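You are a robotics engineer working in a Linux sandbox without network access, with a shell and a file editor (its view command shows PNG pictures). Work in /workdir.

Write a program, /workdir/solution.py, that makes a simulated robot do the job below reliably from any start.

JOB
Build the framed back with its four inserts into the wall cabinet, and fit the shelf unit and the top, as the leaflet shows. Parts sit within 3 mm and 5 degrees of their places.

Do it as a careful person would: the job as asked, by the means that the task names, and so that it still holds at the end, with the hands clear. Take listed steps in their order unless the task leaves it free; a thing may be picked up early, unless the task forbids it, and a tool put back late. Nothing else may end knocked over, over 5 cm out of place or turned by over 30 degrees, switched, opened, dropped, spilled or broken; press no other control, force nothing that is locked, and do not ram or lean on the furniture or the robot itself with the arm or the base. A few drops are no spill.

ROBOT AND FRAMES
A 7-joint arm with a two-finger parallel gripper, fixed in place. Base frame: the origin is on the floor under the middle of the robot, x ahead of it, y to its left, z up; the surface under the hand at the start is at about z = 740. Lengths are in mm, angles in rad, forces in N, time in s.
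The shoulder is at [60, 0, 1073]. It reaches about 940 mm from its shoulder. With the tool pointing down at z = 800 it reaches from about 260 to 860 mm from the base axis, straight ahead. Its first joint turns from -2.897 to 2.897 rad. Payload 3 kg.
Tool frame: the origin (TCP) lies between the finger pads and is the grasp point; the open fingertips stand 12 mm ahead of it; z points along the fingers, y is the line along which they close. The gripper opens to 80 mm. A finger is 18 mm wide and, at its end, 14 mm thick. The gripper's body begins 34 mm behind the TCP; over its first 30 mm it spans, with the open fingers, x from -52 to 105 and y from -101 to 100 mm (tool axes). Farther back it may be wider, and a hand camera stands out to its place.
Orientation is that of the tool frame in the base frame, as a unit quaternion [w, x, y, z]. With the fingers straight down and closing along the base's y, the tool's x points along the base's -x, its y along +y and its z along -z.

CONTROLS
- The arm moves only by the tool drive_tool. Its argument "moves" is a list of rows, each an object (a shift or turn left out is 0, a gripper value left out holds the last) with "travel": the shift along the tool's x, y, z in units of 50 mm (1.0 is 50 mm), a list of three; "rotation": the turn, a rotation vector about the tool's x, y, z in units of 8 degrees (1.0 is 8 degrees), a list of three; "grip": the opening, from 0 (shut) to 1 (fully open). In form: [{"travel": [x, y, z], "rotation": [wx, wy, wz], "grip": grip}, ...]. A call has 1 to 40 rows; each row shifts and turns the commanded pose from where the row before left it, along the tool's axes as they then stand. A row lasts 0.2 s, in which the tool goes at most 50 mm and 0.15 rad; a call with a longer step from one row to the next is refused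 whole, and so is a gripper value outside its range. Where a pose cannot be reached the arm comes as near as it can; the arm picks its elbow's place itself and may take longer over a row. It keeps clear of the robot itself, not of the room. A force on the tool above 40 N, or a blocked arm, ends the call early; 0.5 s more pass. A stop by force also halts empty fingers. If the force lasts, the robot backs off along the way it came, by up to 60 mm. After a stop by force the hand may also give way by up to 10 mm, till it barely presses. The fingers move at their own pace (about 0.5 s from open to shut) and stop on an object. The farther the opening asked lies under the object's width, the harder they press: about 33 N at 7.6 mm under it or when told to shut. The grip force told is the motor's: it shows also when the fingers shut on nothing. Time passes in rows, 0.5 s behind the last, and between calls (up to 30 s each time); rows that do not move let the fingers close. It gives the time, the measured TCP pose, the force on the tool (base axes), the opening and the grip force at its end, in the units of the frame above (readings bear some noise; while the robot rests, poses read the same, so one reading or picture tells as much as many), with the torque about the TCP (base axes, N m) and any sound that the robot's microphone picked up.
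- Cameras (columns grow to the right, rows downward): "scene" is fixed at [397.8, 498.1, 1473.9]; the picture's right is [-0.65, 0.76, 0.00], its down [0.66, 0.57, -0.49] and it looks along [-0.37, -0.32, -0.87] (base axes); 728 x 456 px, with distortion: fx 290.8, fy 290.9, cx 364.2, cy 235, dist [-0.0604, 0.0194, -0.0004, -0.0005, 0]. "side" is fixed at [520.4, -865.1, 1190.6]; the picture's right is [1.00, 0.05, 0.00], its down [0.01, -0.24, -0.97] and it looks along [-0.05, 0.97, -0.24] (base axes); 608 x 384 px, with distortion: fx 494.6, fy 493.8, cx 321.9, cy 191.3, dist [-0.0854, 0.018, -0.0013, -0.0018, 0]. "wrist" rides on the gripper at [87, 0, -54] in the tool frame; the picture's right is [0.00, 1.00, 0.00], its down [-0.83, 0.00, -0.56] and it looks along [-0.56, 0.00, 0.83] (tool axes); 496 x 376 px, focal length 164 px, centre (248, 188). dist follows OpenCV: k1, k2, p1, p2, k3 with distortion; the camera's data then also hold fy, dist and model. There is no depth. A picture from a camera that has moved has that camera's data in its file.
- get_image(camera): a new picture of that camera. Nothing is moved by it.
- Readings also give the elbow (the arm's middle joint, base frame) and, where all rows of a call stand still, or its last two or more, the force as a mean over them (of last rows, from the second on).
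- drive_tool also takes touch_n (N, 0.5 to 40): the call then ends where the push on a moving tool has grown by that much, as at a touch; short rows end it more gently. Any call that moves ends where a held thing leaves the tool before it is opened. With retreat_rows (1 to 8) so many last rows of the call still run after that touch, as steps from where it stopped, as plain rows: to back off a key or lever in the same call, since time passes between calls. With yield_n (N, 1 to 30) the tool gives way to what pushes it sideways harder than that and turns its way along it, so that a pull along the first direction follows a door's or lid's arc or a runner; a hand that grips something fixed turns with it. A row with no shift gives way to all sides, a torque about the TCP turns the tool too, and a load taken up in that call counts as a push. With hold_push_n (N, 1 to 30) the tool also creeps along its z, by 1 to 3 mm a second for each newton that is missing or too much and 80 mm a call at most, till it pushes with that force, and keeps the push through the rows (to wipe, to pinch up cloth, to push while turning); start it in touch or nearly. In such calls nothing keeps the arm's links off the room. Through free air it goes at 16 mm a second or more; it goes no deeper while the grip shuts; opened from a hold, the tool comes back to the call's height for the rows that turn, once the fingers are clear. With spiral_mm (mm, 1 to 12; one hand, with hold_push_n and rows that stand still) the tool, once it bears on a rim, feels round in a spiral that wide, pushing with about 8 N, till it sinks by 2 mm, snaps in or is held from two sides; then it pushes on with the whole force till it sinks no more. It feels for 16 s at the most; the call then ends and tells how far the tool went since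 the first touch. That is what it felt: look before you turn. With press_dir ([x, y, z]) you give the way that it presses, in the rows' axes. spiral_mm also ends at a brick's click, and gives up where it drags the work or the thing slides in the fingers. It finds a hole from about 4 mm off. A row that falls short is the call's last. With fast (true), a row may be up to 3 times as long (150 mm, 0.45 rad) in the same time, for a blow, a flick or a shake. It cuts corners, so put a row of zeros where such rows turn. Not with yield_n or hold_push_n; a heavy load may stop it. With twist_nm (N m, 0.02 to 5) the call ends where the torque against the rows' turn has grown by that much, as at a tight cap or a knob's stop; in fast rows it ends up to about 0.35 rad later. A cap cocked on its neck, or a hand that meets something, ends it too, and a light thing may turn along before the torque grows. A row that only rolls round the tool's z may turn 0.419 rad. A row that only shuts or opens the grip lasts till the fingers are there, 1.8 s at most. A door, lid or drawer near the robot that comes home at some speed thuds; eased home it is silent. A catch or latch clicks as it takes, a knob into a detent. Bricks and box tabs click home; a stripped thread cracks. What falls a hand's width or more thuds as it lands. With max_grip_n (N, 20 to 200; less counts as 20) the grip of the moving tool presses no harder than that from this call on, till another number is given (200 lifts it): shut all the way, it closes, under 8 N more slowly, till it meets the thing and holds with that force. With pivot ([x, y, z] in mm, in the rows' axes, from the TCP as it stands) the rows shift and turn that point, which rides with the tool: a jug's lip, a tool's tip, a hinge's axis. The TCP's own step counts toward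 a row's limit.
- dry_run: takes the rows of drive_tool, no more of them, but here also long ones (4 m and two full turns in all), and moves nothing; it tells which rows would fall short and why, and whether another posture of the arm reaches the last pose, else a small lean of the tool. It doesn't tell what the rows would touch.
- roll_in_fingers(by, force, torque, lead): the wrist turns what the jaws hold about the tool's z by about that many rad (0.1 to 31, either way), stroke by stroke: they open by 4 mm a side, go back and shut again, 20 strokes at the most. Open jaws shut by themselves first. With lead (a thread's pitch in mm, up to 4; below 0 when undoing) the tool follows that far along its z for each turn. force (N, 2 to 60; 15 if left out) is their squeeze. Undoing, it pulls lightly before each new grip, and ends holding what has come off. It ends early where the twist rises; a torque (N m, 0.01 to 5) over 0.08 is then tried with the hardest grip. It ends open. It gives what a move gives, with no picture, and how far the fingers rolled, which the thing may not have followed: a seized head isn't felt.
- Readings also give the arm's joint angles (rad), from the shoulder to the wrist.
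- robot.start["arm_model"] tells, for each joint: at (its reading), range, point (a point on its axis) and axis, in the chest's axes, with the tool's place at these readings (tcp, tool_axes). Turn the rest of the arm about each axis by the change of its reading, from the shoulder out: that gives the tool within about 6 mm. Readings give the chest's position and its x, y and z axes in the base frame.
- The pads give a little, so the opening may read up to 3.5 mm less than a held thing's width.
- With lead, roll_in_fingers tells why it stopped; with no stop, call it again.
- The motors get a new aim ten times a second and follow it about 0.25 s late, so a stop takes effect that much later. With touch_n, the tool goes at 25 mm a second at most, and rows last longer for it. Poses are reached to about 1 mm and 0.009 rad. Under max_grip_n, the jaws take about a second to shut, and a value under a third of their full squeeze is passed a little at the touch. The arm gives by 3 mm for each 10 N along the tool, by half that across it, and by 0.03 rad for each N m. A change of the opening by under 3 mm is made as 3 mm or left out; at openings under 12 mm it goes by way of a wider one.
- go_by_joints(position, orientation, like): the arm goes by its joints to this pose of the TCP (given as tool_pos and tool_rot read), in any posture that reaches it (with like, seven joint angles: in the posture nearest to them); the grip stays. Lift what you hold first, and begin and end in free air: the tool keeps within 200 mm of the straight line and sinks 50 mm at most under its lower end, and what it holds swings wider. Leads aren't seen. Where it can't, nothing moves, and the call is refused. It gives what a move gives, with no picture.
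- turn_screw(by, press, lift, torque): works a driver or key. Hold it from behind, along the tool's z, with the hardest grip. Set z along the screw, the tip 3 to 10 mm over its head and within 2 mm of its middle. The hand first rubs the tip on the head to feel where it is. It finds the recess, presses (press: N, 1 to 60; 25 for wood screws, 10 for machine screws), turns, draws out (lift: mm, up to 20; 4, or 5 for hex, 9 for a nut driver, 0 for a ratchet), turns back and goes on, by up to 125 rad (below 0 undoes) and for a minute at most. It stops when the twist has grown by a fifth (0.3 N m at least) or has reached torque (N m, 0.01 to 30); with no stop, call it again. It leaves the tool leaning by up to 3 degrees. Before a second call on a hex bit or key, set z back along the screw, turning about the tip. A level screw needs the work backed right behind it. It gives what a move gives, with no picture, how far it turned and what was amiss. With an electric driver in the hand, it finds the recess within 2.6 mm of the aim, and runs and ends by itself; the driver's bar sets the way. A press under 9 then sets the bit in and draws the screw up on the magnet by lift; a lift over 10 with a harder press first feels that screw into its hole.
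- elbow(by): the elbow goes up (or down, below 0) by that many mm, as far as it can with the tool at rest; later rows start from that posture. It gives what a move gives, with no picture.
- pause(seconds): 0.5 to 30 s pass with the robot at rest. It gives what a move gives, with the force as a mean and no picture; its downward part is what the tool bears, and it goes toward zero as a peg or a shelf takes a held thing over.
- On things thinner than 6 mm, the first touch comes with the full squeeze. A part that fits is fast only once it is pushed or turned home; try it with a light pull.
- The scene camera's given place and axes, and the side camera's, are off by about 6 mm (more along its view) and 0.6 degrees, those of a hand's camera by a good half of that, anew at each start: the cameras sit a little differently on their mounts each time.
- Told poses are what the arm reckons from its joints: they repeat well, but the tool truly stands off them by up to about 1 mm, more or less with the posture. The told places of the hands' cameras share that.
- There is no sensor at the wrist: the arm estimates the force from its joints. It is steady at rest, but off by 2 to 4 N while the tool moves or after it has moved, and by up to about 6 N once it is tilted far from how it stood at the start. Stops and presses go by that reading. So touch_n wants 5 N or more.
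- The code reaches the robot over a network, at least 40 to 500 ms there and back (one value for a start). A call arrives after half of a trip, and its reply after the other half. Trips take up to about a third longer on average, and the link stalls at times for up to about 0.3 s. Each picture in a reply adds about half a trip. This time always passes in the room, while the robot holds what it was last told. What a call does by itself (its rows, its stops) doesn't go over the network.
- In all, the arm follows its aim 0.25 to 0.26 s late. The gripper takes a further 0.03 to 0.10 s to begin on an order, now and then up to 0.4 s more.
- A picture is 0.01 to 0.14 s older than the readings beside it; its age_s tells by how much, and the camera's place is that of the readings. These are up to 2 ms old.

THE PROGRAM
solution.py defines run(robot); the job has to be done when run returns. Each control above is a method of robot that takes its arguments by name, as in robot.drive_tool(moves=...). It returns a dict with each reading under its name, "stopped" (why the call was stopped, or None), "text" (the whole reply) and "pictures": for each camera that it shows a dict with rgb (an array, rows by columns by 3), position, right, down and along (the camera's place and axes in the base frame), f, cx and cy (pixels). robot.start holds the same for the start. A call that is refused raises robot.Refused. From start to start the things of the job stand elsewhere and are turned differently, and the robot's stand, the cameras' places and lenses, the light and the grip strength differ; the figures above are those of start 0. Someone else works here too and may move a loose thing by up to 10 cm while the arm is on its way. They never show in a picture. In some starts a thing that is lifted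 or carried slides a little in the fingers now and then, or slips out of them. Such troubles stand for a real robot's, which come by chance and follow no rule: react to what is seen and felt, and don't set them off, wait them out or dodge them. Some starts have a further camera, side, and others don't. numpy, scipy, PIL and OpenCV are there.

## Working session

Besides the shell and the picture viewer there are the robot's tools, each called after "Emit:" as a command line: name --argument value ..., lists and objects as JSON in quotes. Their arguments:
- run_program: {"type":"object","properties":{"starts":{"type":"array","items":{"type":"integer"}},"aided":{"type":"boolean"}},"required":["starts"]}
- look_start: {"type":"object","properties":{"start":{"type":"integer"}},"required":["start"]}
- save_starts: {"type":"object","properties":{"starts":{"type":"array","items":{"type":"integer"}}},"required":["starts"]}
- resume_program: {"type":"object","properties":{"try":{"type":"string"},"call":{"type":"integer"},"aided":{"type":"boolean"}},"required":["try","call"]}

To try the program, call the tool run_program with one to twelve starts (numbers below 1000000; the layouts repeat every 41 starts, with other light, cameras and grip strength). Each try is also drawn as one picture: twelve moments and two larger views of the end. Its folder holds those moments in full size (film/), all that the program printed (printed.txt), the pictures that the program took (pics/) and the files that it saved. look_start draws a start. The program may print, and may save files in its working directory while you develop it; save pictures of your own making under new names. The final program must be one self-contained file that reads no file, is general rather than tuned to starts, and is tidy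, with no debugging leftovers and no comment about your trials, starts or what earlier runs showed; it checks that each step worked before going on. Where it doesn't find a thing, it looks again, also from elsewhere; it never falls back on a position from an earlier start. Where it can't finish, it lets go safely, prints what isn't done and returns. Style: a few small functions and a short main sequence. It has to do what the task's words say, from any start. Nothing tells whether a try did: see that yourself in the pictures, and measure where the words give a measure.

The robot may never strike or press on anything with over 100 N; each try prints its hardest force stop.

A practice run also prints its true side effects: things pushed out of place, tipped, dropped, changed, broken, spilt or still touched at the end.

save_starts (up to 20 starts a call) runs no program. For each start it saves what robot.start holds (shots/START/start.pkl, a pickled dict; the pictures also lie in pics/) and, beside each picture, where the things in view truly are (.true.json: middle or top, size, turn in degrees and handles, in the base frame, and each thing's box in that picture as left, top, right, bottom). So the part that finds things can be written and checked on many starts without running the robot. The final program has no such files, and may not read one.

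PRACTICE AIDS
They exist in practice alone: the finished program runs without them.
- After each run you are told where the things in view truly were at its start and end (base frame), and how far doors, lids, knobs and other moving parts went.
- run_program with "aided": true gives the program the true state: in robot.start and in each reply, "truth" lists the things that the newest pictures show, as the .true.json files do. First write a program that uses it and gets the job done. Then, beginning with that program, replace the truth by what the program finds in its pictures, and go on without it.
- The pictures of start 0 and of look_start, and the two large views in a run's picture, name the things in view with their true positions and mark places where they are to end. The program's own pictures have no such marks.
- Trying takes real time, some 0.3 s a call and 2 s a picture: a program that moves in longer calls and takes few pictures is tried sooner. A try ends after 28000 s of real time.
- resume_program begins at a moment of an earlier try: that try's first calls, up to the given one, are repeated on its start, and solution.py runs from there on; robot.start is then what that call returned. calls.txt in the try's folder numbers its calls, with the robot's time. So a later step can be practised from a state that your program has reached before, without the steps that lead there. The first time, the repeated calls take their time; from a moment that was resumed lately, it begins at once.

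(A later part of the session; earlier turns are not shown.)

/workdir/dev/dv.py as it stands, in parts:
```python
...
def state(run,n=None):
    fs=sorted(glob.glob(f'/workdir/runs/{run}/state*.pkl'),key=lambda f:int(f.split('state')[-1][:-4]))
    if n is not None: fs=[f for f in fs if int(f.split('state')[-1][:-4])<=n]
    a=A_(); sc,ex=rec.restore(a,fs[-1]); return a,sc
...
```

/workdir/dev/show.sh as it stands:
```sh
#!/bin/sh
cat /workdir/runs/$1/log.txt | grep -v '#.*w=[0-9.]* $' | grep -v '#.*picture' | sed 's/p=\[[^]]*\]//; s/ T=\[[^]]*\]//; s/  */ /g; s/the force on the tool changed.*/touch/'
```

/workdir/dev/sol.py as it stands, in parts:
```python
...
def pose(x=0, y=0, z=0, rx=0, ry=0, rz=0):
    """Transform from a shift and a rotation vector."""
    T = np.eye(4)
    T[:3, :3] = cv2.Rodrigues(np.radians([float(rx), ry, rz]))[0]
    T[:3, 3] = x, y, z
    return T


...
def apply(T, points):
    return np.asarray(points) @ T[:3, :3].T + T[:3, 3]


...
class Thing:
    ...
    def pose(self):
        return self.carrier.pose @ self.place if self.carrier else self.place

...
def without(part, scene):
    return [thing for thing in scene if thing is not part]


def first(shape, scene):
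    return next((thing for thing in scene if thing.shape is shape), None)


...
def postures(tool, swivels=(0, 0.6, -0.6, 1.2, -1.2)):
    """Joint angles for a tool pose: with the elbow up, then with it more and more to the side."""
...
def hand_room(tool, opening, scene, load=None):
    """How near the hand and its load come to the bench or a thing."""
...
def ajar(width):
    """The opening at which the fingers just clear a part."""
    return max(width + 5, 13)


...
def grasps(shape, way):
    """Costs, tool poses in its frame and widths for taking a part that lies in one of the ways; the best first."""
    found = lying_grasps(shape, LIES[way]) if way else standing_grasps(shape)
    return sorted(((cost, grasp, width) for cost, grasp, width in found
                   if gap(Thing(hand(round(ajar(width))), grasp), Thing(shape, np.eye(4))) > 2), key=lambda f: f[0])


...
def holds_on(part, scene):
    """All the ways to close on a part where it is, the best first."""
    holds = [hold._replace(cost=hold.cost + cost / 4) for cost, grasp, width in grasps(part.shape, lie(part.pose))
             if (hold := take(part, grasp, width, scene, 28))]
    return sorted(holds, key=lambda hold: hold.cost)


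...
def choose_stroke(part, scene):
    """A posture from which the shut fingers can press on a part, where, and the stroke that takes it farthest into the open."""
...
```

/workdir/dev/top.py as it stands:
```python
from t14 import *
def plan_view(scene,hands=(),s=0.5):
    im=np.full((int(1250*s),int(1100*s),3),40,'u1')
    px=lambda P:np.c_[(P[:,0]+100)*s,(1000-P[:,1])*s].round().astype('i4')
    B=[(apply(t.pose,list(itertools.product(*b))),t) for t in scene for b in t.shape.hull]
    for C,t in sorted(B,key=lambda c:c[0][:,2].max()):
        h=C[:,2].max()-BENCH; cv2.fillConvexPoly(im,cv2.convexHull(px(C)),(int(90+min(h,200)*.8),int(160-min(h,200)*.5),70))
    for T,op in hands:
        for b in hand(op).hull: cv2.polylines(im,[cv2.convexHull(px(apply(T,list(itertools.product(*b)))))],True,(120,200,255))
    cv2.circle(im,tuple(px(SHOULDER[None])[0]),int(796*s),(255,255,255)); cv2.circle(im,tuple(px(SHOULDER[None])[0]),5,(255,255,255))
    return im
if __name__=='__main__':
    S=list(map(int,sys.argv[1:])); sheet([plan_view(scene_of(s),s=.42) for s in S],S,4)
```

View /workdir/tmp/a.png

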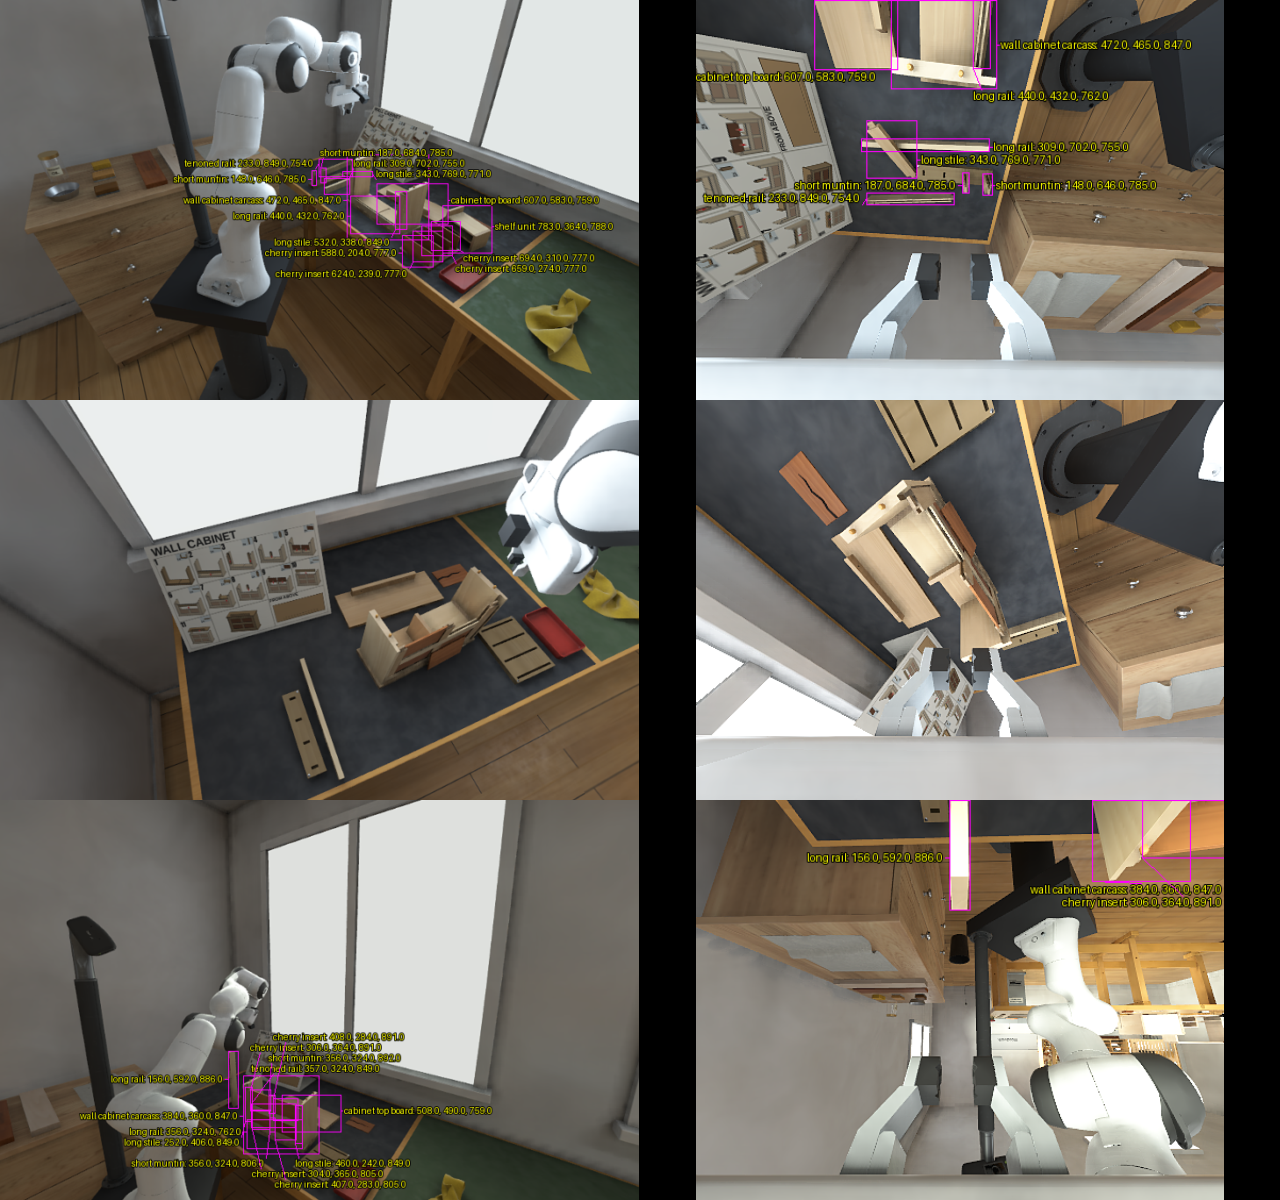

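```bash
cd /workdir; cat dev/fall.py; for t in 74 75 76; do echo "--- t$t"; cat dev/t$t.py; done; echo; cat dev/rp.py; sed -n 1,60p dev/dv.py; ls tmp/*.pkl | head -30
```

```text
"""Synthetic falls: scenes at each step, and crude resting poses."""
from top import *
def clone(sc):
    new=[Thing(t.shape,t.place.copy()) for t in sc]
    for a,b in zip(sc,new): b.carrier=new[sc.index(a.carrier)] if a.carrier else None
    return new
def stages(st):
    import t14; t14.out=''; sol.shift=t14.fake_shift
    scene=scene_of(st); out=[]
    with contextlib.redirect_stdout(io.StringIO()):
      for sh,seats in FRAME+FILLING:
        for _ in seats:
            fr=open_seats(sh,seats,scene)
            if len(riders(scene[0],scene))==3: make_room(None,FILLING,scene)
            part,h=choose_part(sh,fr,scene); o=without(part,scene); seat=fr[0]
            if not h and not part.carrier and (p:=choose_shift(part,fr,scene,scene)): t14.fake_shift(None,p,scene); part,h=choose_part(sh,fr,scene)
            h=h or choose_hold(part,fr,o,28)
            if h: seat=h.seat
            out.append(([(t.name,t.place.copy(),scene.index(t.carrier) if t.carrier else None) for t in scene],scene.index(part),seat.middle))
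            part.carrier,part.place=scene[0],seat.place
    return out
def load_stage(st,k):
    S,i,goal=pickle.load(open(f'/workdir/tmp/stages{st}.pkl','rb'))[k]
    sc=[Thing(SH[n],T) for n,T,c in S]
    for t,(n,T,c) in zip(sc,S): t.carrier=None if c is None else sc[c]
    return sc,sc[i],goal
def heightmap(sc):
    H=np.zeros((1500,1400),'f4')
    B=[apply(t.pose,list(itertools.product(*b))) for t in sc for b in t.shape.hull]
    for C in sorted(B,key=lambda C:C[:,2].max()): cv2.fillConvexPoly(H,cv2.convexHull((C[:,:2]+(200,300)).round().astype('i4')),float(C[:,2].max()-BENCH))
    return H
def settle(shape,xy,yaw,H,flip):
    flat=pose(rz=90*(shape in POSTS))@LIES[4+flip]; P=np.concatenate([np.stack(np.meshgrid(*[np.linspace(a,b,int((b-a)/4)+2) for a,b in box]),-1).reshape(-1,3) for box in shape.hull])-shape.middle
    def h(p,r):
        R=pose(rz=yaw)@pose(ry=p)@pose(rx=r)@flat; Q=apply(R,P); u=(Q[:,:2]+xy+(200,300)).round().astype(int)
        return (H[u[:,1].clip(0,1499),u[:,0].clip(0,1399)]-Q[:,2]).max(),R
    p=r=0
    for s in (6,3,1,.3):
        while True:
            c=min(((h(p+a*s,r+b*s)[0],abs(a)+abs(b),p+a*s,r+b*s) for a in(-1,0,1) for b in(-1,0,1)))
            if c[1]==0: break
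            p,r=c[2:]
    z,R=h(p,r); return (pose(*xy,BENCH+z+.2)@R@pose(*-shape.middle)) if z<45 and abs(p)<35 and abs(r)<60 else None
LAST={1:2,2:2,3:8,4:10,5:10}
def cases(st,k,n,seed=0):
    dice=np.random.default_rng(st*100+k+seed*10000); sc,part,goal=load_stage(st,k); H=heightmap(without(part,sc)); out=[]
    while len(out)<n:
        c=part.middle[:2]+(goal[:2]-part.middle[:2])*(dice.uniform(0,.6) if dice.random()<.35 else 0); a=dice.uniform(0,360)
        if part.shape in RAILS: xy=c+dice.normal(size=2)*25; a=pp(part.pose)[5]+dice.normal()*25
        else: xy=c+pose(rz=a)[:2,0]*dice.uniform(20,part.shape.radius*1.9); a+=dice.normal()*25
        T=settle(part.shape,xy,a,H,dice.integers(2))
        if T is not None and on_bench(Thing(part.shape,T),sc): out.append(T)
    return out
def case_scene(st,k,T):
    sc,part,_=load_stage(st,LAST.get(k,k)); part.place,part.carrier=T,None
    sh,pl=next(s for s in (FRAME+FILLING)[::1 if LAST.get(k,k)<8 else -1] if s[0] is part.shape)
    return sc,part,open_seats(sh,pl,sc)
LAYOUTS=sorted(int(f.split('scene')[-1][:-4]) for f in glob.glob('/workdir/tmp/scene*.pkl'))
if __name__=='__main__':
    for st in LAYOUTS[int(sys.argv[1])::2]:
        pickle.dump(stages(st),open(f'/workdir/tmp/stages{st}.pkl','wb'))
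        pickle.dump({k:cases(st,k,2) for k in (0,1,2,3,4,6)},open(f'/workdir/tmp/falls{st}.pkl','wb'))
--- t74
from fall import *
res={}
for st in LAYOUTS[int(sys.argv[1])::2]:
    for k,Ts in pickle.load(open(f'/workdir/tmp/falls{st}.pkl','rb')).items():
        if str(k) not in sys.argv[2]: continue
        for i,T in enumerate(Ts[:int(sys.argv[3])]):
            sc,part,seats=case_scene(st,k,T); o=without(part,sc); t0=time.time()
            if min(gap(part,t) for t in o)<-1: continue
            r='hold' if choose_hold(part,seats,o,15) else ('shift' if p[0] is part else 'other') if (p:=choose_shift(part,seats,sc,sc)) else 'hold28' if choose_hold(part,seats,o,28) else 'NOSPOT' if any(take(part,g,w,o,28) for c,g,w in grasps(part.shape,lie(T))) else 'NOGRIP'
            res[st,k,i]=r,time.time()-t0
            pickle.dump(res,open(f'/workdir/tmp/res{sys.argv[1]}.pkl','wb'))
--- t75
from fall import *
res={**pickle.load(open('/workdir/tmp/res0.pkl','rb')),**pickle.load(open('/workdir/tmp/res1.pkl','rb'))}
if __name__=='__main__':
  for k in sorted({k for _,k,_ in res}):
    R=[v for key,v in res.items() if key[1]==k]; print(k,dict(collections.Counter(r for r,t in R)),'%.0fs max %.0f'%(np.mean([t for r,t in R]),max(t for r,t in R)))
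--- t76
from t75 import *
ims=[];lab=[]
for (st,k,i),(r,t) in sorted(res.items(),key=lambda x:x[0][1]):
    if r in sys.argv[2:] and str(k) in sys.argv[1]:
        T=pickle.load(open(f'/workdir/tmp/falls{st}.pkl','rb'))[k][i]; sc,part,seats=case_scene(st,k,T)
        im=plan_view(sc,s=.8); px=lambda P:np.c_[(P[:,0]+100)*.8,(1000-P[:,1])*.8].round().astype('i4')
        cv2.polylines(im,[cv2.convexHull(px(apply(T,part.shape.points)))],True,(255,255,0),1); x,y=px(part.middle[None])[0].clip(160,700)
        ims.append(im[y-160:y+160,x-160:x+160]); lab.append(f'{st} k{k} {r} z{part.middle[2]-BENCH:.0f} {np.degrees(np.arccos(abs(T[2,1]))):.0f}')
sheet(ims[:30],lab,6)

"""Replay a run's recorded replies from a saved state up to a call number; returns arm, scene."""
from top import *
sol.shift=shift
class End(BaseException): pass
class Fake:
    class Refused(Exception): pass
    def __init__(s,run,n0,n1):
        s.L=rec.load('/workdir/runs/'+run); s.n=n0; s.n1=n1
        s.start=next(r for _,_,r in s.L[n0::-1] if not isinstance(r,str) and 'tool_pos' in r)
    def __getattr__(s,name):
        def call(**kw):
            if s.n>=s.n1 or s.n+1>=len(s.L): raise End
            s.n+=1; nm,_,r=s.L[s.n]
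            if nm!=name: print('replay diverges at',s.n,nm,name); raise End
            if isinstance(r,str): raise s.Refused(r)
            return r
        return call
def replay(run,n1,drop=None,quiet=True):
    fs=sorted(int(f.split('state')[-1][:-4]) for f in glob.glob(f'/workdir/runs/{run}/state*.pkl'))
    n0=max(n for n in fs[:-1] if n<n1); r=Fake(run,n0,n1); arm=Arm(r); scene=rec.restore(arm,f'/workdir/runs/{run}/state{n0}.pkl')[0]
    fetch0=sol.fetch; todo=[drop] if drop else []
    def clumsy(arm,shape,seats,scene):
        seat=fetch0(arm,shape,seats,scene)
        if todo:
            todo.pop(); load,arm.load=arm.load,None
            for _ in range(3+(drop=='swing')): arm.read(r.drive_tool())
            arm.aim=arm.pose; arm.load=load; raise Dropped()
        return seat
    sol.fetch=clumsy
    with contextlib.redirect_stdout(io.StringIO() if quiet else sys.stdout):
        try: build(arm,FRAME+FILLING,scene)
        except End: pass
        except Trouble as t: print('trouble',t,file=sys.stderr); arm.tb=t.__traceback__
    sol.fetch=fetch0
    return arm,scene
def frame_of(tb,name):
    while tb:
        if tb.tb_frame.f_code.co_name==name: f=tb.tb_frame.f_locals
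        tb=tb.tb_next
    return f
def keep(arm,scene,name,**extra):
    class R: n=0
    cwd=os.getcwd(); os.chdir('/workdir/tmp'); rec.save(R,arm,scene,joints=arm.joints,pose=arm.pose,opening=arm.opening,**extra); os.rename('state0.pkl',name+'.pkl'); os.chdir(cwd)
def back(name):
    a=A_(); sc,ex=rec.restore(a,f'/workdir/tmp/{name}.pkl'); a.__dict__.update(ex); return a,sc
def gym_replay(run,step,n1=10**6,quiet=True):
    """Replay one practice drop of a gym run; returns arm, scene (arm.tb = traceback of a Trouble)."""
    L=open(f'/workdir/runs/{run}/log.txt').read().split('\n'); i=next(i for i,l in enumerate(L) if l.startswith(f'STEP {step} '))
    n0=int(L[i-1].split()[-1]); name=L[i].split(None,2)[2]; kind=next((l.split()[-1] for l in L[i:] if 'practice drop' in l),None)
    r=Fake(run,n0,n1); arm=Arm(r); scene=rec.restore(arm,f'/workdir/runs/{run}/state{n0}.pkl')[0]; only=[]; f0,c0=sol.fetch,sol.choose_part
    def clumsy(arm,shape,seats,scene):
        seat=f0(arm,shape,seats,scene)
        if not only:
            only.append(arm.load); load,arm.load=arm.load,None
            for _ in range(3+(kind=='swing')): arm.read(r.drive_tool())
            arm.aim=arm.pose; arm.load=load; raise Dropped()
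        if in_cabinet(seat): raise End
        return seat
    sol.fetch=clumsy; sol.choose_part=lambda sh,se,sc:(only[0],choose_hold(only[0],se,without(only[0],sc),15)) if only else c0(sh,se,sc)
    shape,places=next(s for s in FRAME+FILLING if NAMES[s[0]].startswith(name))
    with contextlib.redirect_stdout(io.StringIO() if quiet else sys.stdout):
        try: install(arm,shape,open_seats(shape,places,scene),scene)
        except End as t: arm.tb=t.__traceback__
        except Trouble as t: print('trouble',t,file=sys.stderr); arm.tb=t.__traceback__
    sol.fetch,sol.choose_part=f0,c0; arm.part=only[0] if only else None
    return arm,scene
import os; os.environ['OMP_NUM_THREADS']='1'; os.environ['OPENBLAS_NUM_THREADS']='1'
import sys; sys.path.insert(0,'/workdir/dev')
from sol import *
import sol, time, pickle, glob
from sheet import sheet, V
np.set_printoptions(suppress=True,precision=2,linewidth=170)
def pp(T): return np.r_[T[:3,3],Rotation.from_matrix(T[:3,:3]).as_euler('xyz',degrees=True)]
def draw(v,things,scene=None,z=2,box=None,col=(0,255,0)):
    im=cv2.resize(v.image.clip(0,255).astype('u1'),None,fx=z,fy=z,interpolation=cv2.INTER_CUBIC)
    for t in things:
        if t.pose is None: continue
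        u=Edges(v,t,things if scene is None else scene,np.eye(4)).pixels
        for p in u: cv2.circle(im,(int((p[0]+.5)*z*16-8),int((p[1]+.5)*z*16-8)),8,col,-1,cv2.LINE_AA,4)
    return im[:310*z] if box is None else im[box[1]*z:box[3]*z,box[0]*z:box[2]*z]

import rec
def views_of(d,mount=None,idx=False):
    L=rec.load(glob.glob('/workdir/runs/'+d)[0]); out={}; mount=MOUNT.copy() if mount is None else mount
    for n,(name,kw,r) in enumerate(L):
        if isinstance(r,str): continue
        if name=='get_image' and kw['camera']=='wrist': out[n]=View(r['pictures']['wrist'],last['tool_pos'],last['gripper_width'],mount)
        elif 'tool_pos' in r: last=r
    return out if idx else list(out.values())
def step_pics(run,step):
    """call numbers of the pictures in a step"""
    out=[];on=False
    for l in open(f'/workdir/runs/{run}/log.txt'):
        if l.startswith('STEP'): on=int(l.split()[1])==step
        if on and l.strip().endswith('picture'): out.append(int(l.split()[0][1:]))
    return out
class A_: 
    def __init__(s): s.mount=MOUNT.copy()
def state(run,n=None):
    fs=sorted(glob.glob(f'/workdir/runs/{run}/state*.pkl'),key=lambda f:int(f.split('state')[-1][:-4]))
    if n is not None: fs=[f for f in fs if int(f.split('state')[-1][:-4])<=n]
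    a=A_(); sc,ex=rec.restore(a,fs[-1]); return a,sc
def pics(run,step,which=None):
    a,sc=state(run); vs=views_of(run,a.mount,True); ids=step_pics(run,step)
    return [vs[i] for i in (ids if which is None else [ids[k] for k in which])]
tmp/case_025_start127_1.pkl
tmp/case_028_start194_1.pkl
tmp/case_028_start54_1.pkl
tmp/case_028_start64_1.pkl
tmp/case_030_start0_1.pkl
tmp/case_030_start16_1.pkl
tmp/case_030_start17_1.pkl
tmp/case_030_start1_1.pkl
tmp/case_030_start1_2.pkl
tmp/case_030_start3_2.pkl
tmp/case_030_start64_1.pkl
tmp/case_031_start0_0.pkl
tmp/case_031_start0_1.pkl
tmp/case_031_start0_2.pkl
tmp/case_031_start0_3.pkl
tmp/case_031_start1_0.pkl
tmp/case_031_start1_1.pkl
tmp/case_031_start1_2.pkl
tmp/case_031_start1_3.pkl
tmp/case_031_start2_0.pkl
tmp/case_031_start2_1.pkl
tmp/case_031_start2_2.pkl
tmp/case_031_start3_0.pkl
tmp/case_031_start3_2.pkl
tmp/case_031_start3_3.pkl
tmp/case_031_start4_0.pkl
tmp/case_031_start4_1.pkl
tmp/case_031_start4_2.pkl
tmp/case_031_start4_3.pkl
tmp/case_031_start5_0.pkl
```

```bash
cd /workdir; for r in runs/02[2-9]_* runs/03[03-7]_*; do f=$r/log.txt; [ -f $f ] || continue; n=$(grep -c "gripped" $f); d=$(grep -c "^! dropped" $f); p=$(grep -c "practice drop" $f); [ $d -gt 0 ] && { echo "$r grips $n drops $d practice $p"; grep "^! dropped" $f | cut -c1-110; }; done; cat runs/03[567]_*/log.txt | grep -c gripped
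```

```text
runs/024_start46 grips 4 drops 1 practice 0
! dropped stile at [ 83.53 651.42 918.75] home [ 83.77 651.97 828.25]
runs/025_start127 grips 8 drops 1 practice 0
! dropped insert at [622.51 309.84 866.92] home [623.46 309.5  777.01]
runs/028_start194 grips 3 drops 1 practice 0
! dropped bottom rail at [ 465.96  361.37 1125.04] home [349.64 474.22 755.16]
runs/028_start54 grips 3 drops 1 practice 0
! dropped stile at [331.2  616.21 918.71] home [332.12 616.32 828.63]
runs/028_start64 grips 9 drops 1 practice 0
! dropped insert at [588.26 132.42 866.53] home [587.97 133.02 776.93]
runs/030_start0 grips 3 drops 1 practice 1
! dropped bottom rail at [325.96 427.   822.98] home [329.32 429.73 754.06]
runs/030_start1 grips 11 drops 2 practice 2
! dropped bottom rail at [288.73 472.4  974.9 ] home [285.96 547.17 754.96]
! dropped insert at [594.64 195.78 863.07] home [588.55 202.95 776.92]
runs/030_start16 grips 5 drops 1 practice 1
! dropped insert at [553.79 236.23 850.48] home [553.03 239.04 779.02]
runs/030_start17 grips 3 drops 1 practice 1
! dropped stile at [232.28 574.53 890.83] home [225.21 581.58 828.49]
runs/030_start194 grips 10 drops 1 practice 0
! dropped shelf unit at [817.21 250.32 803.66] home [815.89 250.29 787.65]
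runs/030_start3 grips 11 drops 4 practice 2
! dropped bottom rail at [385.95 439.16 843.74] home [385.96 438.67 753.53]
! dropped stile at [ 275.54  520.02 1047.11] home [263.28 548.64 827.19]
! dropped middle rail at [351.5  461.94 882.69] home [350.57 462.38 752.79]
! dropped insert at [664.2   56.21 851.02] home [658.87  62.46 775.68]
runs/030_start64 grips 15 drops 1 practice 0
! dropped bottom rail at [ 509.14  408.54 1001.  ] home [629.34 529.06 754.49]
runs/033_start220 grips 18 drops 1 practice 0
! dropped top at [ 531.54  402.9  1048.72] home [598.93 426.72 758.67]
runs/033_start223 grips 15 drops 1 practice 0
! dropped bottom rail at [439.01 409.21 780.87] home [307.44 574.68 754.75]
runs/035_start259 grips 16 drops 1 practice 0
! dropped insert at [693.52  96.96 868.35] home [694.12  97.86 778.05]
runs/035_start276 grips 17 drops 1 practice 0
! dropped shelf unit at [807.85 244.2  929.51] home [816.99 251.25 788.24]
runs/035_start281 grips 16 drops 1 practice 0
! dropped middle rail at [444.92 596.94 778.8 ] home [444.49 597.18 754.  ]
runs/036_start290 grips 11 drops 2 practice 0
! dropped middle rail at [350.42 462.18 844.34] home [350.95 462.25 754.14]
! dropped middle rail at [658.95  60.95 961.9 ] home [659.15  61.52 872.32]
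runs/036_start299 grips 15 drops 1 practice 0
! dropped top at [491.64 480.62 976.67] home [522.87 504.81 758.43]
runs/036_start313 grips 16 drops 1 practice 0
! dropped stile at [ 414.57  343.35 1102.69] home [263.07 619.2  827.71]
runs/036_start319 grips 19 drops 1 practice 0
! dropped bottom rail at [207.18 357.95 925.01] home [-32.97 503.62 755.25]
runs/037_start337 grips 16 drops 2 practice 0
! dropped top rail at [164.85 586.98 925.7 ] home [159.32 565.74 753.92]
! dropped top rail at [155.18 581.22 834.85] home [154.89 581.31 745.05]
runs/037_start355 grips 3 drops 1 practice 0
! dropped stile at [263.84 760.7  858.64] home [263.45 760.82 829.14]
runs/037_start357 grips 12 drops 1 practice 0
! dropped insert at [ 549.34  245.18 1152.78] home [658.69 204.16 778.38]
runs/037_start359 grips 12 drops 1 practice 0
! dropped insert at [ 455.57  255.04 1038.53] home [517.42 133.18 776.52]
runs/037_start361 grips 18 drops 2 practice 0
! dropped insert at [566.48 139.59 907.33] home [552.99  97.79 776.87]
! dropped insert at [632.62  88.37 843.63] home [633.59  87.98 761.14]
467
```

```bash
cd /workdir/dev; cat top.py | head -50; cat > t105.py <<'E'
from rp import *
for s,shape in ((355,STILE),(357,INSERT),(359,INSERT)):
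    a,sc=state(f'037_start{s}'); part=next(t for t in sc if t.shape is shape and not t.carrier); o=without(part,sc)
    print(s,part.middle,lie(part.pose),part.pose[2,:3],'in carcass frame',pp(inv(sc[0].pose)@part.pose@pose(*part.shape.middle)),'bench frame',apply(inv(first(FURNITURE,sc).pose),part.middle))
    print('  gaps',[(t.name,round(gap(part,t),1)) for t in o if gap(part,t)<25], 'lowest',apply(part.pose,part.shape.points)[:,2].min()-BENCH)
    t0=time.time(); H=holds_on(part,o); print('  holds',len(H),[round(h.cost,1) for h in H[:8]],time.time()-t0)
    for c,g,w in grasps(part.shape,lie(part.pose))[:400]:
        tool=part.pose@g
        r=hand_room(tool,ajar(w),o)
        if r>-3: print('    ',round(c,1),w,pp(tool)[:3],tool[:3,2],round(r,1),len(list(postures(tool))))
    t0=time.time(); print('  stroke',choose_stroke(part,o),time.time()-t0)
E
python3 t105.py 2>&1 | cut -c1-200 | head -90
```

```text
from t14 import *
def plan_view(scene,hands=(),s=0.5):
    im=np.full((int(1250*s),int(1100*s),3),40,'u1')
    px=lambda P:np.c_[(P[:,0]+100)*s,(1000-P[:,1])*s].round().astype('i4')
    B=[(apply(t.pose,list(itertools.product(*b))),t) for t in scene for b in t.shape.hull]
    for C,t in sorted(B,key=lambda c:c[0][:,2].max()):
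        h=C[:,2].max()-BENCH; cv2.fillConvexPoly(im,cv2.convexHull(px(C)),(int(90+min(h,200)*.8),int(160-min(h,200)*.5),70))
    for T,op in hands:
        for b in hand(op).hull: cv2.polylines(im,[cv2.convexHull(px(apply(T,list(itertools.product(*b)))))],True,(120,200,255))
    cv2.circle(im,tuple(px(SHOULDER[None])[0]),int(796*s),(255,255,255)); cv2.circle(im,tuple(px(SHOULDER[None])[0]),5,(255,255,255))
    return im
if __name__=='__main__':
    S=list(map(int,sys.argv[1:])); sheet([plan_view(scene_of(s),s=.42) for s in S],S,4)
355 [343.81 769.57 771.42] 4 [ 0.11  0.94 -0.31] in carcass frame [-308.37  119.7    30.42  108.46   -6.67  -64.66] bench frame [ 51.1  144.01  30.86]
  gaps [('post rack', np.float64(3.4)), ('top rail', np.float64(-0.8))] lowest 1.5795496275817413
  holds 0 [] 0.18012475967407227
     -5.0 27.99999999999999 [341.63 771.36 779.33] [ 0.26 -0.21 -0.94] 1.3 0
     -5.0 27.999999999999968 [341.63 771.36 779.33] [ 0.26 -0.21 -0.94] 1.3 0
     -4.6 27.99999999999999 [357.85 766.   785.  ] [ 0.26 -0.21 -0.94] 2.0 0
     -4.6 27.99999999999999 [325.41 776.72 773.66] [ 0.26 -0.21 -0.94] 8.2 0
     -4.6 27.999999999999968 [325.41 776.72 773.66] [ 0.26 -0.21 -0.94] 8.0 0
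     -4.6 27.999999999999968 [357.85 766.   785.  ] [ 0.26 -0.21 -0.94] 2.0 0
     -4.0 27.99999999999999 [307.39 782.67 767.36] [ 0.26 -0.21 -0.94] 2.4 0
     -4.0 27.99999999999999 [375.87 760.04 791.3 ] [ 0.26 -0.21 -0.94] 3.4 0
     -4.0 27.999999999999968 [375.87 760.04 791.3 ] [ 0.26 -0.21 -0.94] 3.4 0
     -4.0 27.999999999999968 [307.39 782.67 767.36] [ 0.26 -0.21 -0.94] 2.4 0
     -4.0 27.99999999999999 [341.02 771.86 781.55] [ 0.55 -0.3  -0.78] 2.6 0
     -4.0 27.999999999999968 [341.02 771.86 781.55] [-0.06 -0.1  -0.99] 1.4 0
     -3.6 27.99999999999999 [357.24 766.5  787.22] [ 0.55 -0.3  -0.78] 3.9 0
     -3.6 27.99999999999999 [324.8  777.22 775.88] [ 0.55 -0.3  -0.78] 8.8 0
     -3.6 27.999999999999968 [324.8  777.22 775.88] [-0.06 -0.1  -0.99] 12.1 0
     -3.6 27.999999999999968 [357.24 766.5  787.22] [-0.06 -0.1  -0.99] 2.1 0
     -3.5 27.99999999999999 [396.6  753.19 798.55] [ 0.26 -0.21 -0.94] 14.5 0
     -3.5 27.999999999999968 [396.6  753.19 798.55] [ 0.26 -0.21 -0.94] 14.5 0
     -3.1 27.99999999999999 [409.22 749.02 802.96] [ 0.26 -0.21 -0.94] 26.8 0
     -3.1 27.999999999999968 [409.22 749.02 802.96] [ 0.26 -0.21 -0.94] 26.8 0
     -3.0 27.99999999999999 [306.78 783.17 769.58] [ 0.55 -0.3  -0.78] 6.3 0
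     -3.0 27.99999999999999 [375.26 760.54 793.52] [ 0.55 -0.3  -0.78] 4.8 0
     -3.0 27.999999999999968 [375.26 760.54 793.52] [-0.06 -0.1  -0.99] 7.4 0
     -3.0 27.999999999999968 [306.78 783.17 769.58] [-0.06 -0.1  -0.99] 4.1 0
     -2.9 27.99999999999999 [340.87 771.98 782.1 ] [ 0.8  -0.36 -0.49] 1.3 0
     -2.9 27.999999999999968 [340.87 771.98 782.1 ] [-0.41  0.04 -0.91] 1.8 0
     -2.6 27.99999999999999 [340.93 771.93 781.89] [-0.5   0.08 -0.86] 2.7 0
     -2.5 27.99999999999999 [395.99 753.69 800.77] [ 0.55 -0.3  -0.78] 18.5 0
     -2.5 27.999999999999968 [395.99 753.69 800.77] [-0.06 -0.1  -0.99] 15.9 0
     -2.4 27.99999999999999 [357.09 766.62 787.77] [ 0.8  -0.36 -0.49] 2.0 0
     -2.4 27.99999999999999 [324.65 777.34 776.43] [ 0.8  -0.36 -0.49] -2.3 0
     -2.4 27.999999999999968 [324.65 777.34 776.43] [-0.41  0.04 -0.91] 13.9 0
     -2.4 27.999999999999968 [357.09 766.62 787.77] [-0.41  0.04 -0.91] 3.3 0
     -2.2 27.99999999999999 [357.15 766.57 787.56] [-0.5   0.08 -0.86] 4.3 0
     -2.1 27.99999999999999 [408.61 749.52 805.18] [ 0.55 -0.3  -0.78] 30.8 0
     -2.1 27.999999999999968 [408.61 749.52 805.18] [-0.06 -0.1  -0.99] 26.0 0
     -2.0 27.99999999999999 [375.11 760.67 794.07] [ 0.8  -0.36 -0.49] 6.6 0
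     -2.0 27.999999999999968 [375.11 760.67 794.07] [-0.41  0.04 -0.91] 5.8 0
     -2.0 27.999999999999968 [306.62 783.3  770.13] [-0.41  0.04 -0.91] 5.9 0
     -1.7 27.99999999999999 [375.17 760.62 793.86] [-0.5   0.08 -0.86] 5.3 0
     -1.4 27.99999999999999 [395.84 753.82 801.32] [ 0.8  -0.36 -0.49] 17.4 0
     -1.4 27.999999999999968 [395.84 753.82 801.32] [-0.41  0.04 -0.91] 18.7 0
     -1.1 27.99999999999999 [395.9  753.77 801.11] [-0.5   0.08 -0.86] 18.5 0
     -1.0 27.99999999999999 [408.46 749.65 805.73] [ 0.8  -0.36 -0.49] 14.4 0
     -1.0 27.999999999999968 [408.46 749.65 805.73] [-0.41  0.04 -0.91] 27.8 0
     -0.7 27.99999999999999 [408.51 749.6  805.52] [-0.5   0.08 -0.86] 28.5 0
  stroke None 1.9908437728881836
357 [498.43 332.04 775.95] 0 [0.01 0.25 0.97] in carcass frame [  45.31  -61.62   35.28   14.83   -0.25 -178.89] bench frame [420.56  44.48  35.56]
  gaps [('carcass', np.float64(3.9)), ('bottom rail', np.float64(5.7)), ('stile', np.float64(15.2)), ('muntin', np.float64(-0.5)), ('insert', np.float64(3.9)), ('insert', np.float64(1.8)), ('shelf uni
  holds 0 [] 1.9865243434906006
  stroke None 51.21214771270752
359 [304.93 344.79 748.62] 4 [-0.    0.97  0.22] in carcass frame [ -27.09  -88.75    9.53   77.12    0.1  -179.79] bench frame [323.9  -84.26   9.99]
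  gaps [('carcass', np.float64(-0.0)), ('bottom rail', np.float64(2.5)), ('muntin', np.float64(10.1)), ('insert', np.float64(14.0)), ('insert', np.float64(13.9)), ('shelf unit', np.float64(20.8))] low
  holds 0 [] 0.15016770362854004
  stroke None 3.899754524230957
```

```bash
cd /workdir; grep -n "^ *#67[4-9] \|^ *#68[0-2] " runs/037_start337/log.txt | cut -c1-220; dev/show.sh 037_start365 | sed -n '/^STEP 0/,$p' | grep -v "^  *\(carcass\|top\|bottom rail\|middle rail\|top rail\|shelf unit\|stile\) [0-5] \|^ travel\|^ at \|^ watch" | cut -c1-170 | head -70
```

```text
966:  #674 drive t=1119.3 p=[163.5, 600.5, 1014.0] F=[-1.5, 0.6, -1.3] T=[0.3, -0.24, 0.15] w=17.0 
967:  #675 drive t=1120.3 p=[163.5, 600.6, 1014.2] F=[-1.5, 0.6, -1.2] T=[0.31, -0.25, 0.14] w=12.2 
969:  #676 drive t=1122.1 p=[163.9, 600.7, 1044.3] F=[-1.1, 0.2, -2.9] T=[0.1, -0.03, -0.37] w=12.2 
970:  #677 drive t=1123.3 p=[164.0, 600.4, 1103.3] F=[-1.6, 0.1, -3.2] T=[0.12, -0.07, 0.05] w=12.2 
972:  #678 go_by t=1125.9 p=[207.8, 606.9, 1007.5] F=[-1.5, 1.1, 1.6] T=[-0.01, -0.31, 0.04] w=12.2 the force on the tool passed its limit at 44 N (the readings
973:  #679 drive t=1128.1 p=[208.0, 606.5, 1117.5] F=[-1.6, 1.0, -1.9] T=[-0.07, -0.18, -0.18] w=12.2 
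975:  #680 go_by t=1129.6 p=[162.9, 600.4, 1085.7] F=[-0.8, 0.5, -2.3] T=[0.27, -0.13, 0.06] w=12.2 
976:  #682 picture
STEP 0 bottom rail
! rake bottom rail [324.11 740.65 782.37] [-75. -0.82 0. ]
! rake bottom rail [317.1 754.37 782.99] [-74.96 2.45 0. ]
 shift bottom rail 8.3 [ 136. 0. -25. -18.82 -0. -179.01] [0. 0. 0. 0. 0. 0.] [-110.01 -35.05 -0.9 -0.14 0.13 60. ] 130
 far fit 0.91 [ 2.25 0.25 -0.14 0.02 -0.02 -0.02]
 near fit 0.85 [ 0.26 0.18 -0.35 0.02 -0.03 0. ]
 gripped 11.8 [-0.4 0.59 -0.45 -0.14 -0.21 0.17]
 hold bottom rail 7.3 [ 75. 0. -25. -0. -0. -180.] [0. 0. 0. 0. 0. 0.]
 far fit 0.89 [ 0.45 0.4 -1.25 0.02 0.01 0.11]
 near fit 0.91 [ 0.08 0.09 -0.15 0.02 0.01 -0.01]
 gripped 11.8 [ 0.02 0.67 -0.91 -0.04 0.05 0.04]
 fit bottom rail 0.77 [-0. 0.11 0.08 0. -0.02 0.1 ] 0.78 [-0. 0.11 0.4 0. 0.12 0.1 ]
 fit carcass 0.94 [-0.15 -0.13 0.13 -0. 0. 0.01] 0.94 [-0.16 -0.18 0.16 -0. 0. 0.02]
 fit bottom rail 0.72 [-0. -0.16 -0.15 0.02 0.04 0.14] 0.81 [ 0. -0.14 -0. 0.02 1.8 0.04]
 fit carcass 0.94 [-0.49 0.23 -0.18 0. 0. 0.06] 0.93 [-0.49 0.23 -0.18 0. 0. 0.06]
 fit bottom rail 0.69 [-0. -0.01 -0.14 -0. 0.04 0.29] 0.79 [-0. 0.1 0.31 0.01 2.48 0.18]
 fit carcass 0.10 [-1.03 0.19 0.12 0. 0. -0.02] 0.39 [ 3.87 -1.92 1.15 -0. -0. 0.48]
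 end [-1.96 -3.52 11.01 -0.02 2.54 -0.34] left 17.5
 RETRY
 fit bottom rail 0.71 [ 0. -0.1 -0.12 0.01 0.03 -0.06] 0.79 [ 0. -0.03 0.17 -0. 1.85 -0.13]
 fit carcass 0.20 [ 2.34 0.3 -0.87 0. -0. -0.21] 0.31 [ 2.96 -0.5 0.07 -0. -0. -0.06]
 end [-0.15 -3.34 12.91 0.31 1.92 -0.2 ] left 17.8
 RETRY
 fit bottom rail 0.66 [-0. -0.05 -0.09 0. 0.02 0.06] 0.78 [ 0. -0.05 -0.49 0.01 1.95 0.04]
 fit carcass 0.12 [-0.86 0.18 -0.02 0. 0. -0.03] 0.20 [ 4.47 -3.11 0.16 -0. -0. 0.26]
 end [-2.47 -3.7 12.17 -0.02 1.99 -0.24] left 17.2
 #152 drive t=420.4 F=[0.7, -0.8, 1.5] w=11.8 stopped in row 5: touch
 fit bottom rail 0.78 [-0. 0.03 0.07 0. -0.02 -0.02] 0.79 [-0. 0.04 0.36 0. -0.16 -0.02]
 fit carcass 0.10 [ 0.33 -1.23 0.12 -0. -0. -0.07] 0.26 [ 4.21 -2.54 -0.72 -0. 0. 0.09]
 end [-2.21 -4.44 5.54 0.1 0.25 -0.07] left 6.2
 RETRY
 #160 drive t=433.6 F=[0.4, -0.4, 1.1] w=11.8 stopped in row 5: touch
 #162 drive t=438.9 F=[1.2, 0.1, 0.3] w=11.8 stopped in row 2: touch
 fit bottom rail 0.78 [-0. -0. 0.07 0. -0.02 -0. ] 0.79 [-0. -0. 0.32 0.01 -0.09 -0.01]
 fit carcass 0.11 [ 1.62 -0.99 -0.12 -0. -0. -0.1 ] 0.25 [ 3. -0.99 0.74 -0. -0. -0.15]
 end [-0.62 -4.55 4.92 0.18 0.21 -0.03] left 5.5
 RETRY
 #168 drive t=447.2 F=[0.8, 0.8, 0.2] w=11.8 stopped in row 4: touch
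 fit bottom rail 0.80 [ 0. -0.01 -0.04 0.01 0.02 -0.03] 0.81 [-0. -0.02 0.06 0.01 0.31 -0.02]
 fit carcass 0.11 [-2.22 -0.25 -0.21 -0. 0. 0.02] 0.19 [ 4.64 -2.68 -0.18 -0. -0. 0.01]
 end [-1.94 -4.44 5.85 0.12 -0.26 0.05] left 6.5
 RETRY
 #176 drive t=460.6 F=[1.3, -0.5, 0.5] w=11.8 stopped in row 5: touch
 fit bottom rail 0.81 [-0. -0.03 -0.05 0.01 0.02 0.02] 0.81 [-0. -0.03 0.06 0.01 0.36 0.02]
 fit carcass 0.12 [-0.99 0.35 -0.09 0. 0. 0.05] 0.05 [ 3.4 -0.9 -0.07 -0. -0. 0.11]
 end [ 0.41 0.39 5.7 0.12 -0.27 0.04] left 6.4
 RETRY
! withdraw
 fit bottom rail 0.83 [ 0. 0.18 -0.02 -0. 0. -0.11] 0.83 [ 0. 0.21 -0.42 -0. -0.28 -0.13]
 fit carcass 0.18 [-1.6 1.23 0.33 0. 0. 0.23] 0.17 [-3.82 3.27 0.19 0. 0. -0.64]
! found again carcass [ 0.78 -15.01 -1.32 0.23 0.12 -6.83] [-0. 0. 1.]
 fit bottom rail 0.82 [-0. 0.03 -0.03 0. 0.01 -0.03] 0.82 [ 0. 0.04 -0.02 0. 0.13 -0.04]
 fit carcass 0.94 [-0.06 -0.11 -0.04 -0. 0. 0.03] 0.95 [-0.06 -0.13 -0.03 -0. 0. 0.04]
 fit bottom rail 0.72 [-0. -0.14 -0.11 0.01 0.03 0.09] 0.80 [ 0. -0.12 -0.05 0.01 1.68 0.03]
 fit carcass 0.94 [-0.56 0.05 0.02 0. 0. 0.02] 0.94 [-0.58 0.05 0.04 0. -0. 0.03]
 fit bottom rail 0.71 [ 0. 0.05 -0.12 -0. 0.03 0.13] 0.82 [-0. 0.05 -0.17 0.01 2.17 0.12]
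 fit carcass 0.10 [ 1.07 -0.77 0.36 -0. -0. -0.03] 0.20 [ 3.83 -2.95 0.99 -0. -0. 0.27]
 end [-2. -4.43 10.54 0.21 2.37 -0.23] left 16.6
 #215 drive t=535.9 F=[2.5, 1.4, 3.3] w=11.8 stopped in row 4: touch
 fit bottom rail 0.80 [-0. -0.14 -0.01 0.01 0. -0.05] 0.80 [-0. -0.13 0.26 0.01 0.27 -0.06]
 fit carcass 0.10 [-0.01 0.42 0.41 0. -0. -0.02] 0.13 [ 4.48 -1.18 -0.65 0. 0. -0.03]
 end [-0.82 -0.03 5.14 0.1 0.2 0.13] left 5.7
 RETRY
 #223 drive t=549.1 F=[2.0, -2.0, 1.1] w=11.8 stopped in row 4: touch
 fit bottom rail 0.81 [-0. 0.03 0.01 0.01 -0. -0.01] 0.80 [-0. 0.05 0.1 0.01 0.02 -0.02]
 fit carcass 0.10 [ 0.73 1.03 -0.4 0. -0. 0.03] 0.29 [ 5.37 -0.82 -0.48 -0. -0. 0.13]
 end [-0.69 -4.74 5.45 0.11 0.19 0. ] left 5.9
 RETRY
 #231 drive t=562.1 F=[0.8, -1.0, 1.8] w=11.8 stopped in row 4: touch
 fit bottom rail 0.80 [-0. -0.02 -0.02 0.01 0. 0.02] 0.80 [-0. -0.03 -0.4 0.01 -0.2 0.03]
```

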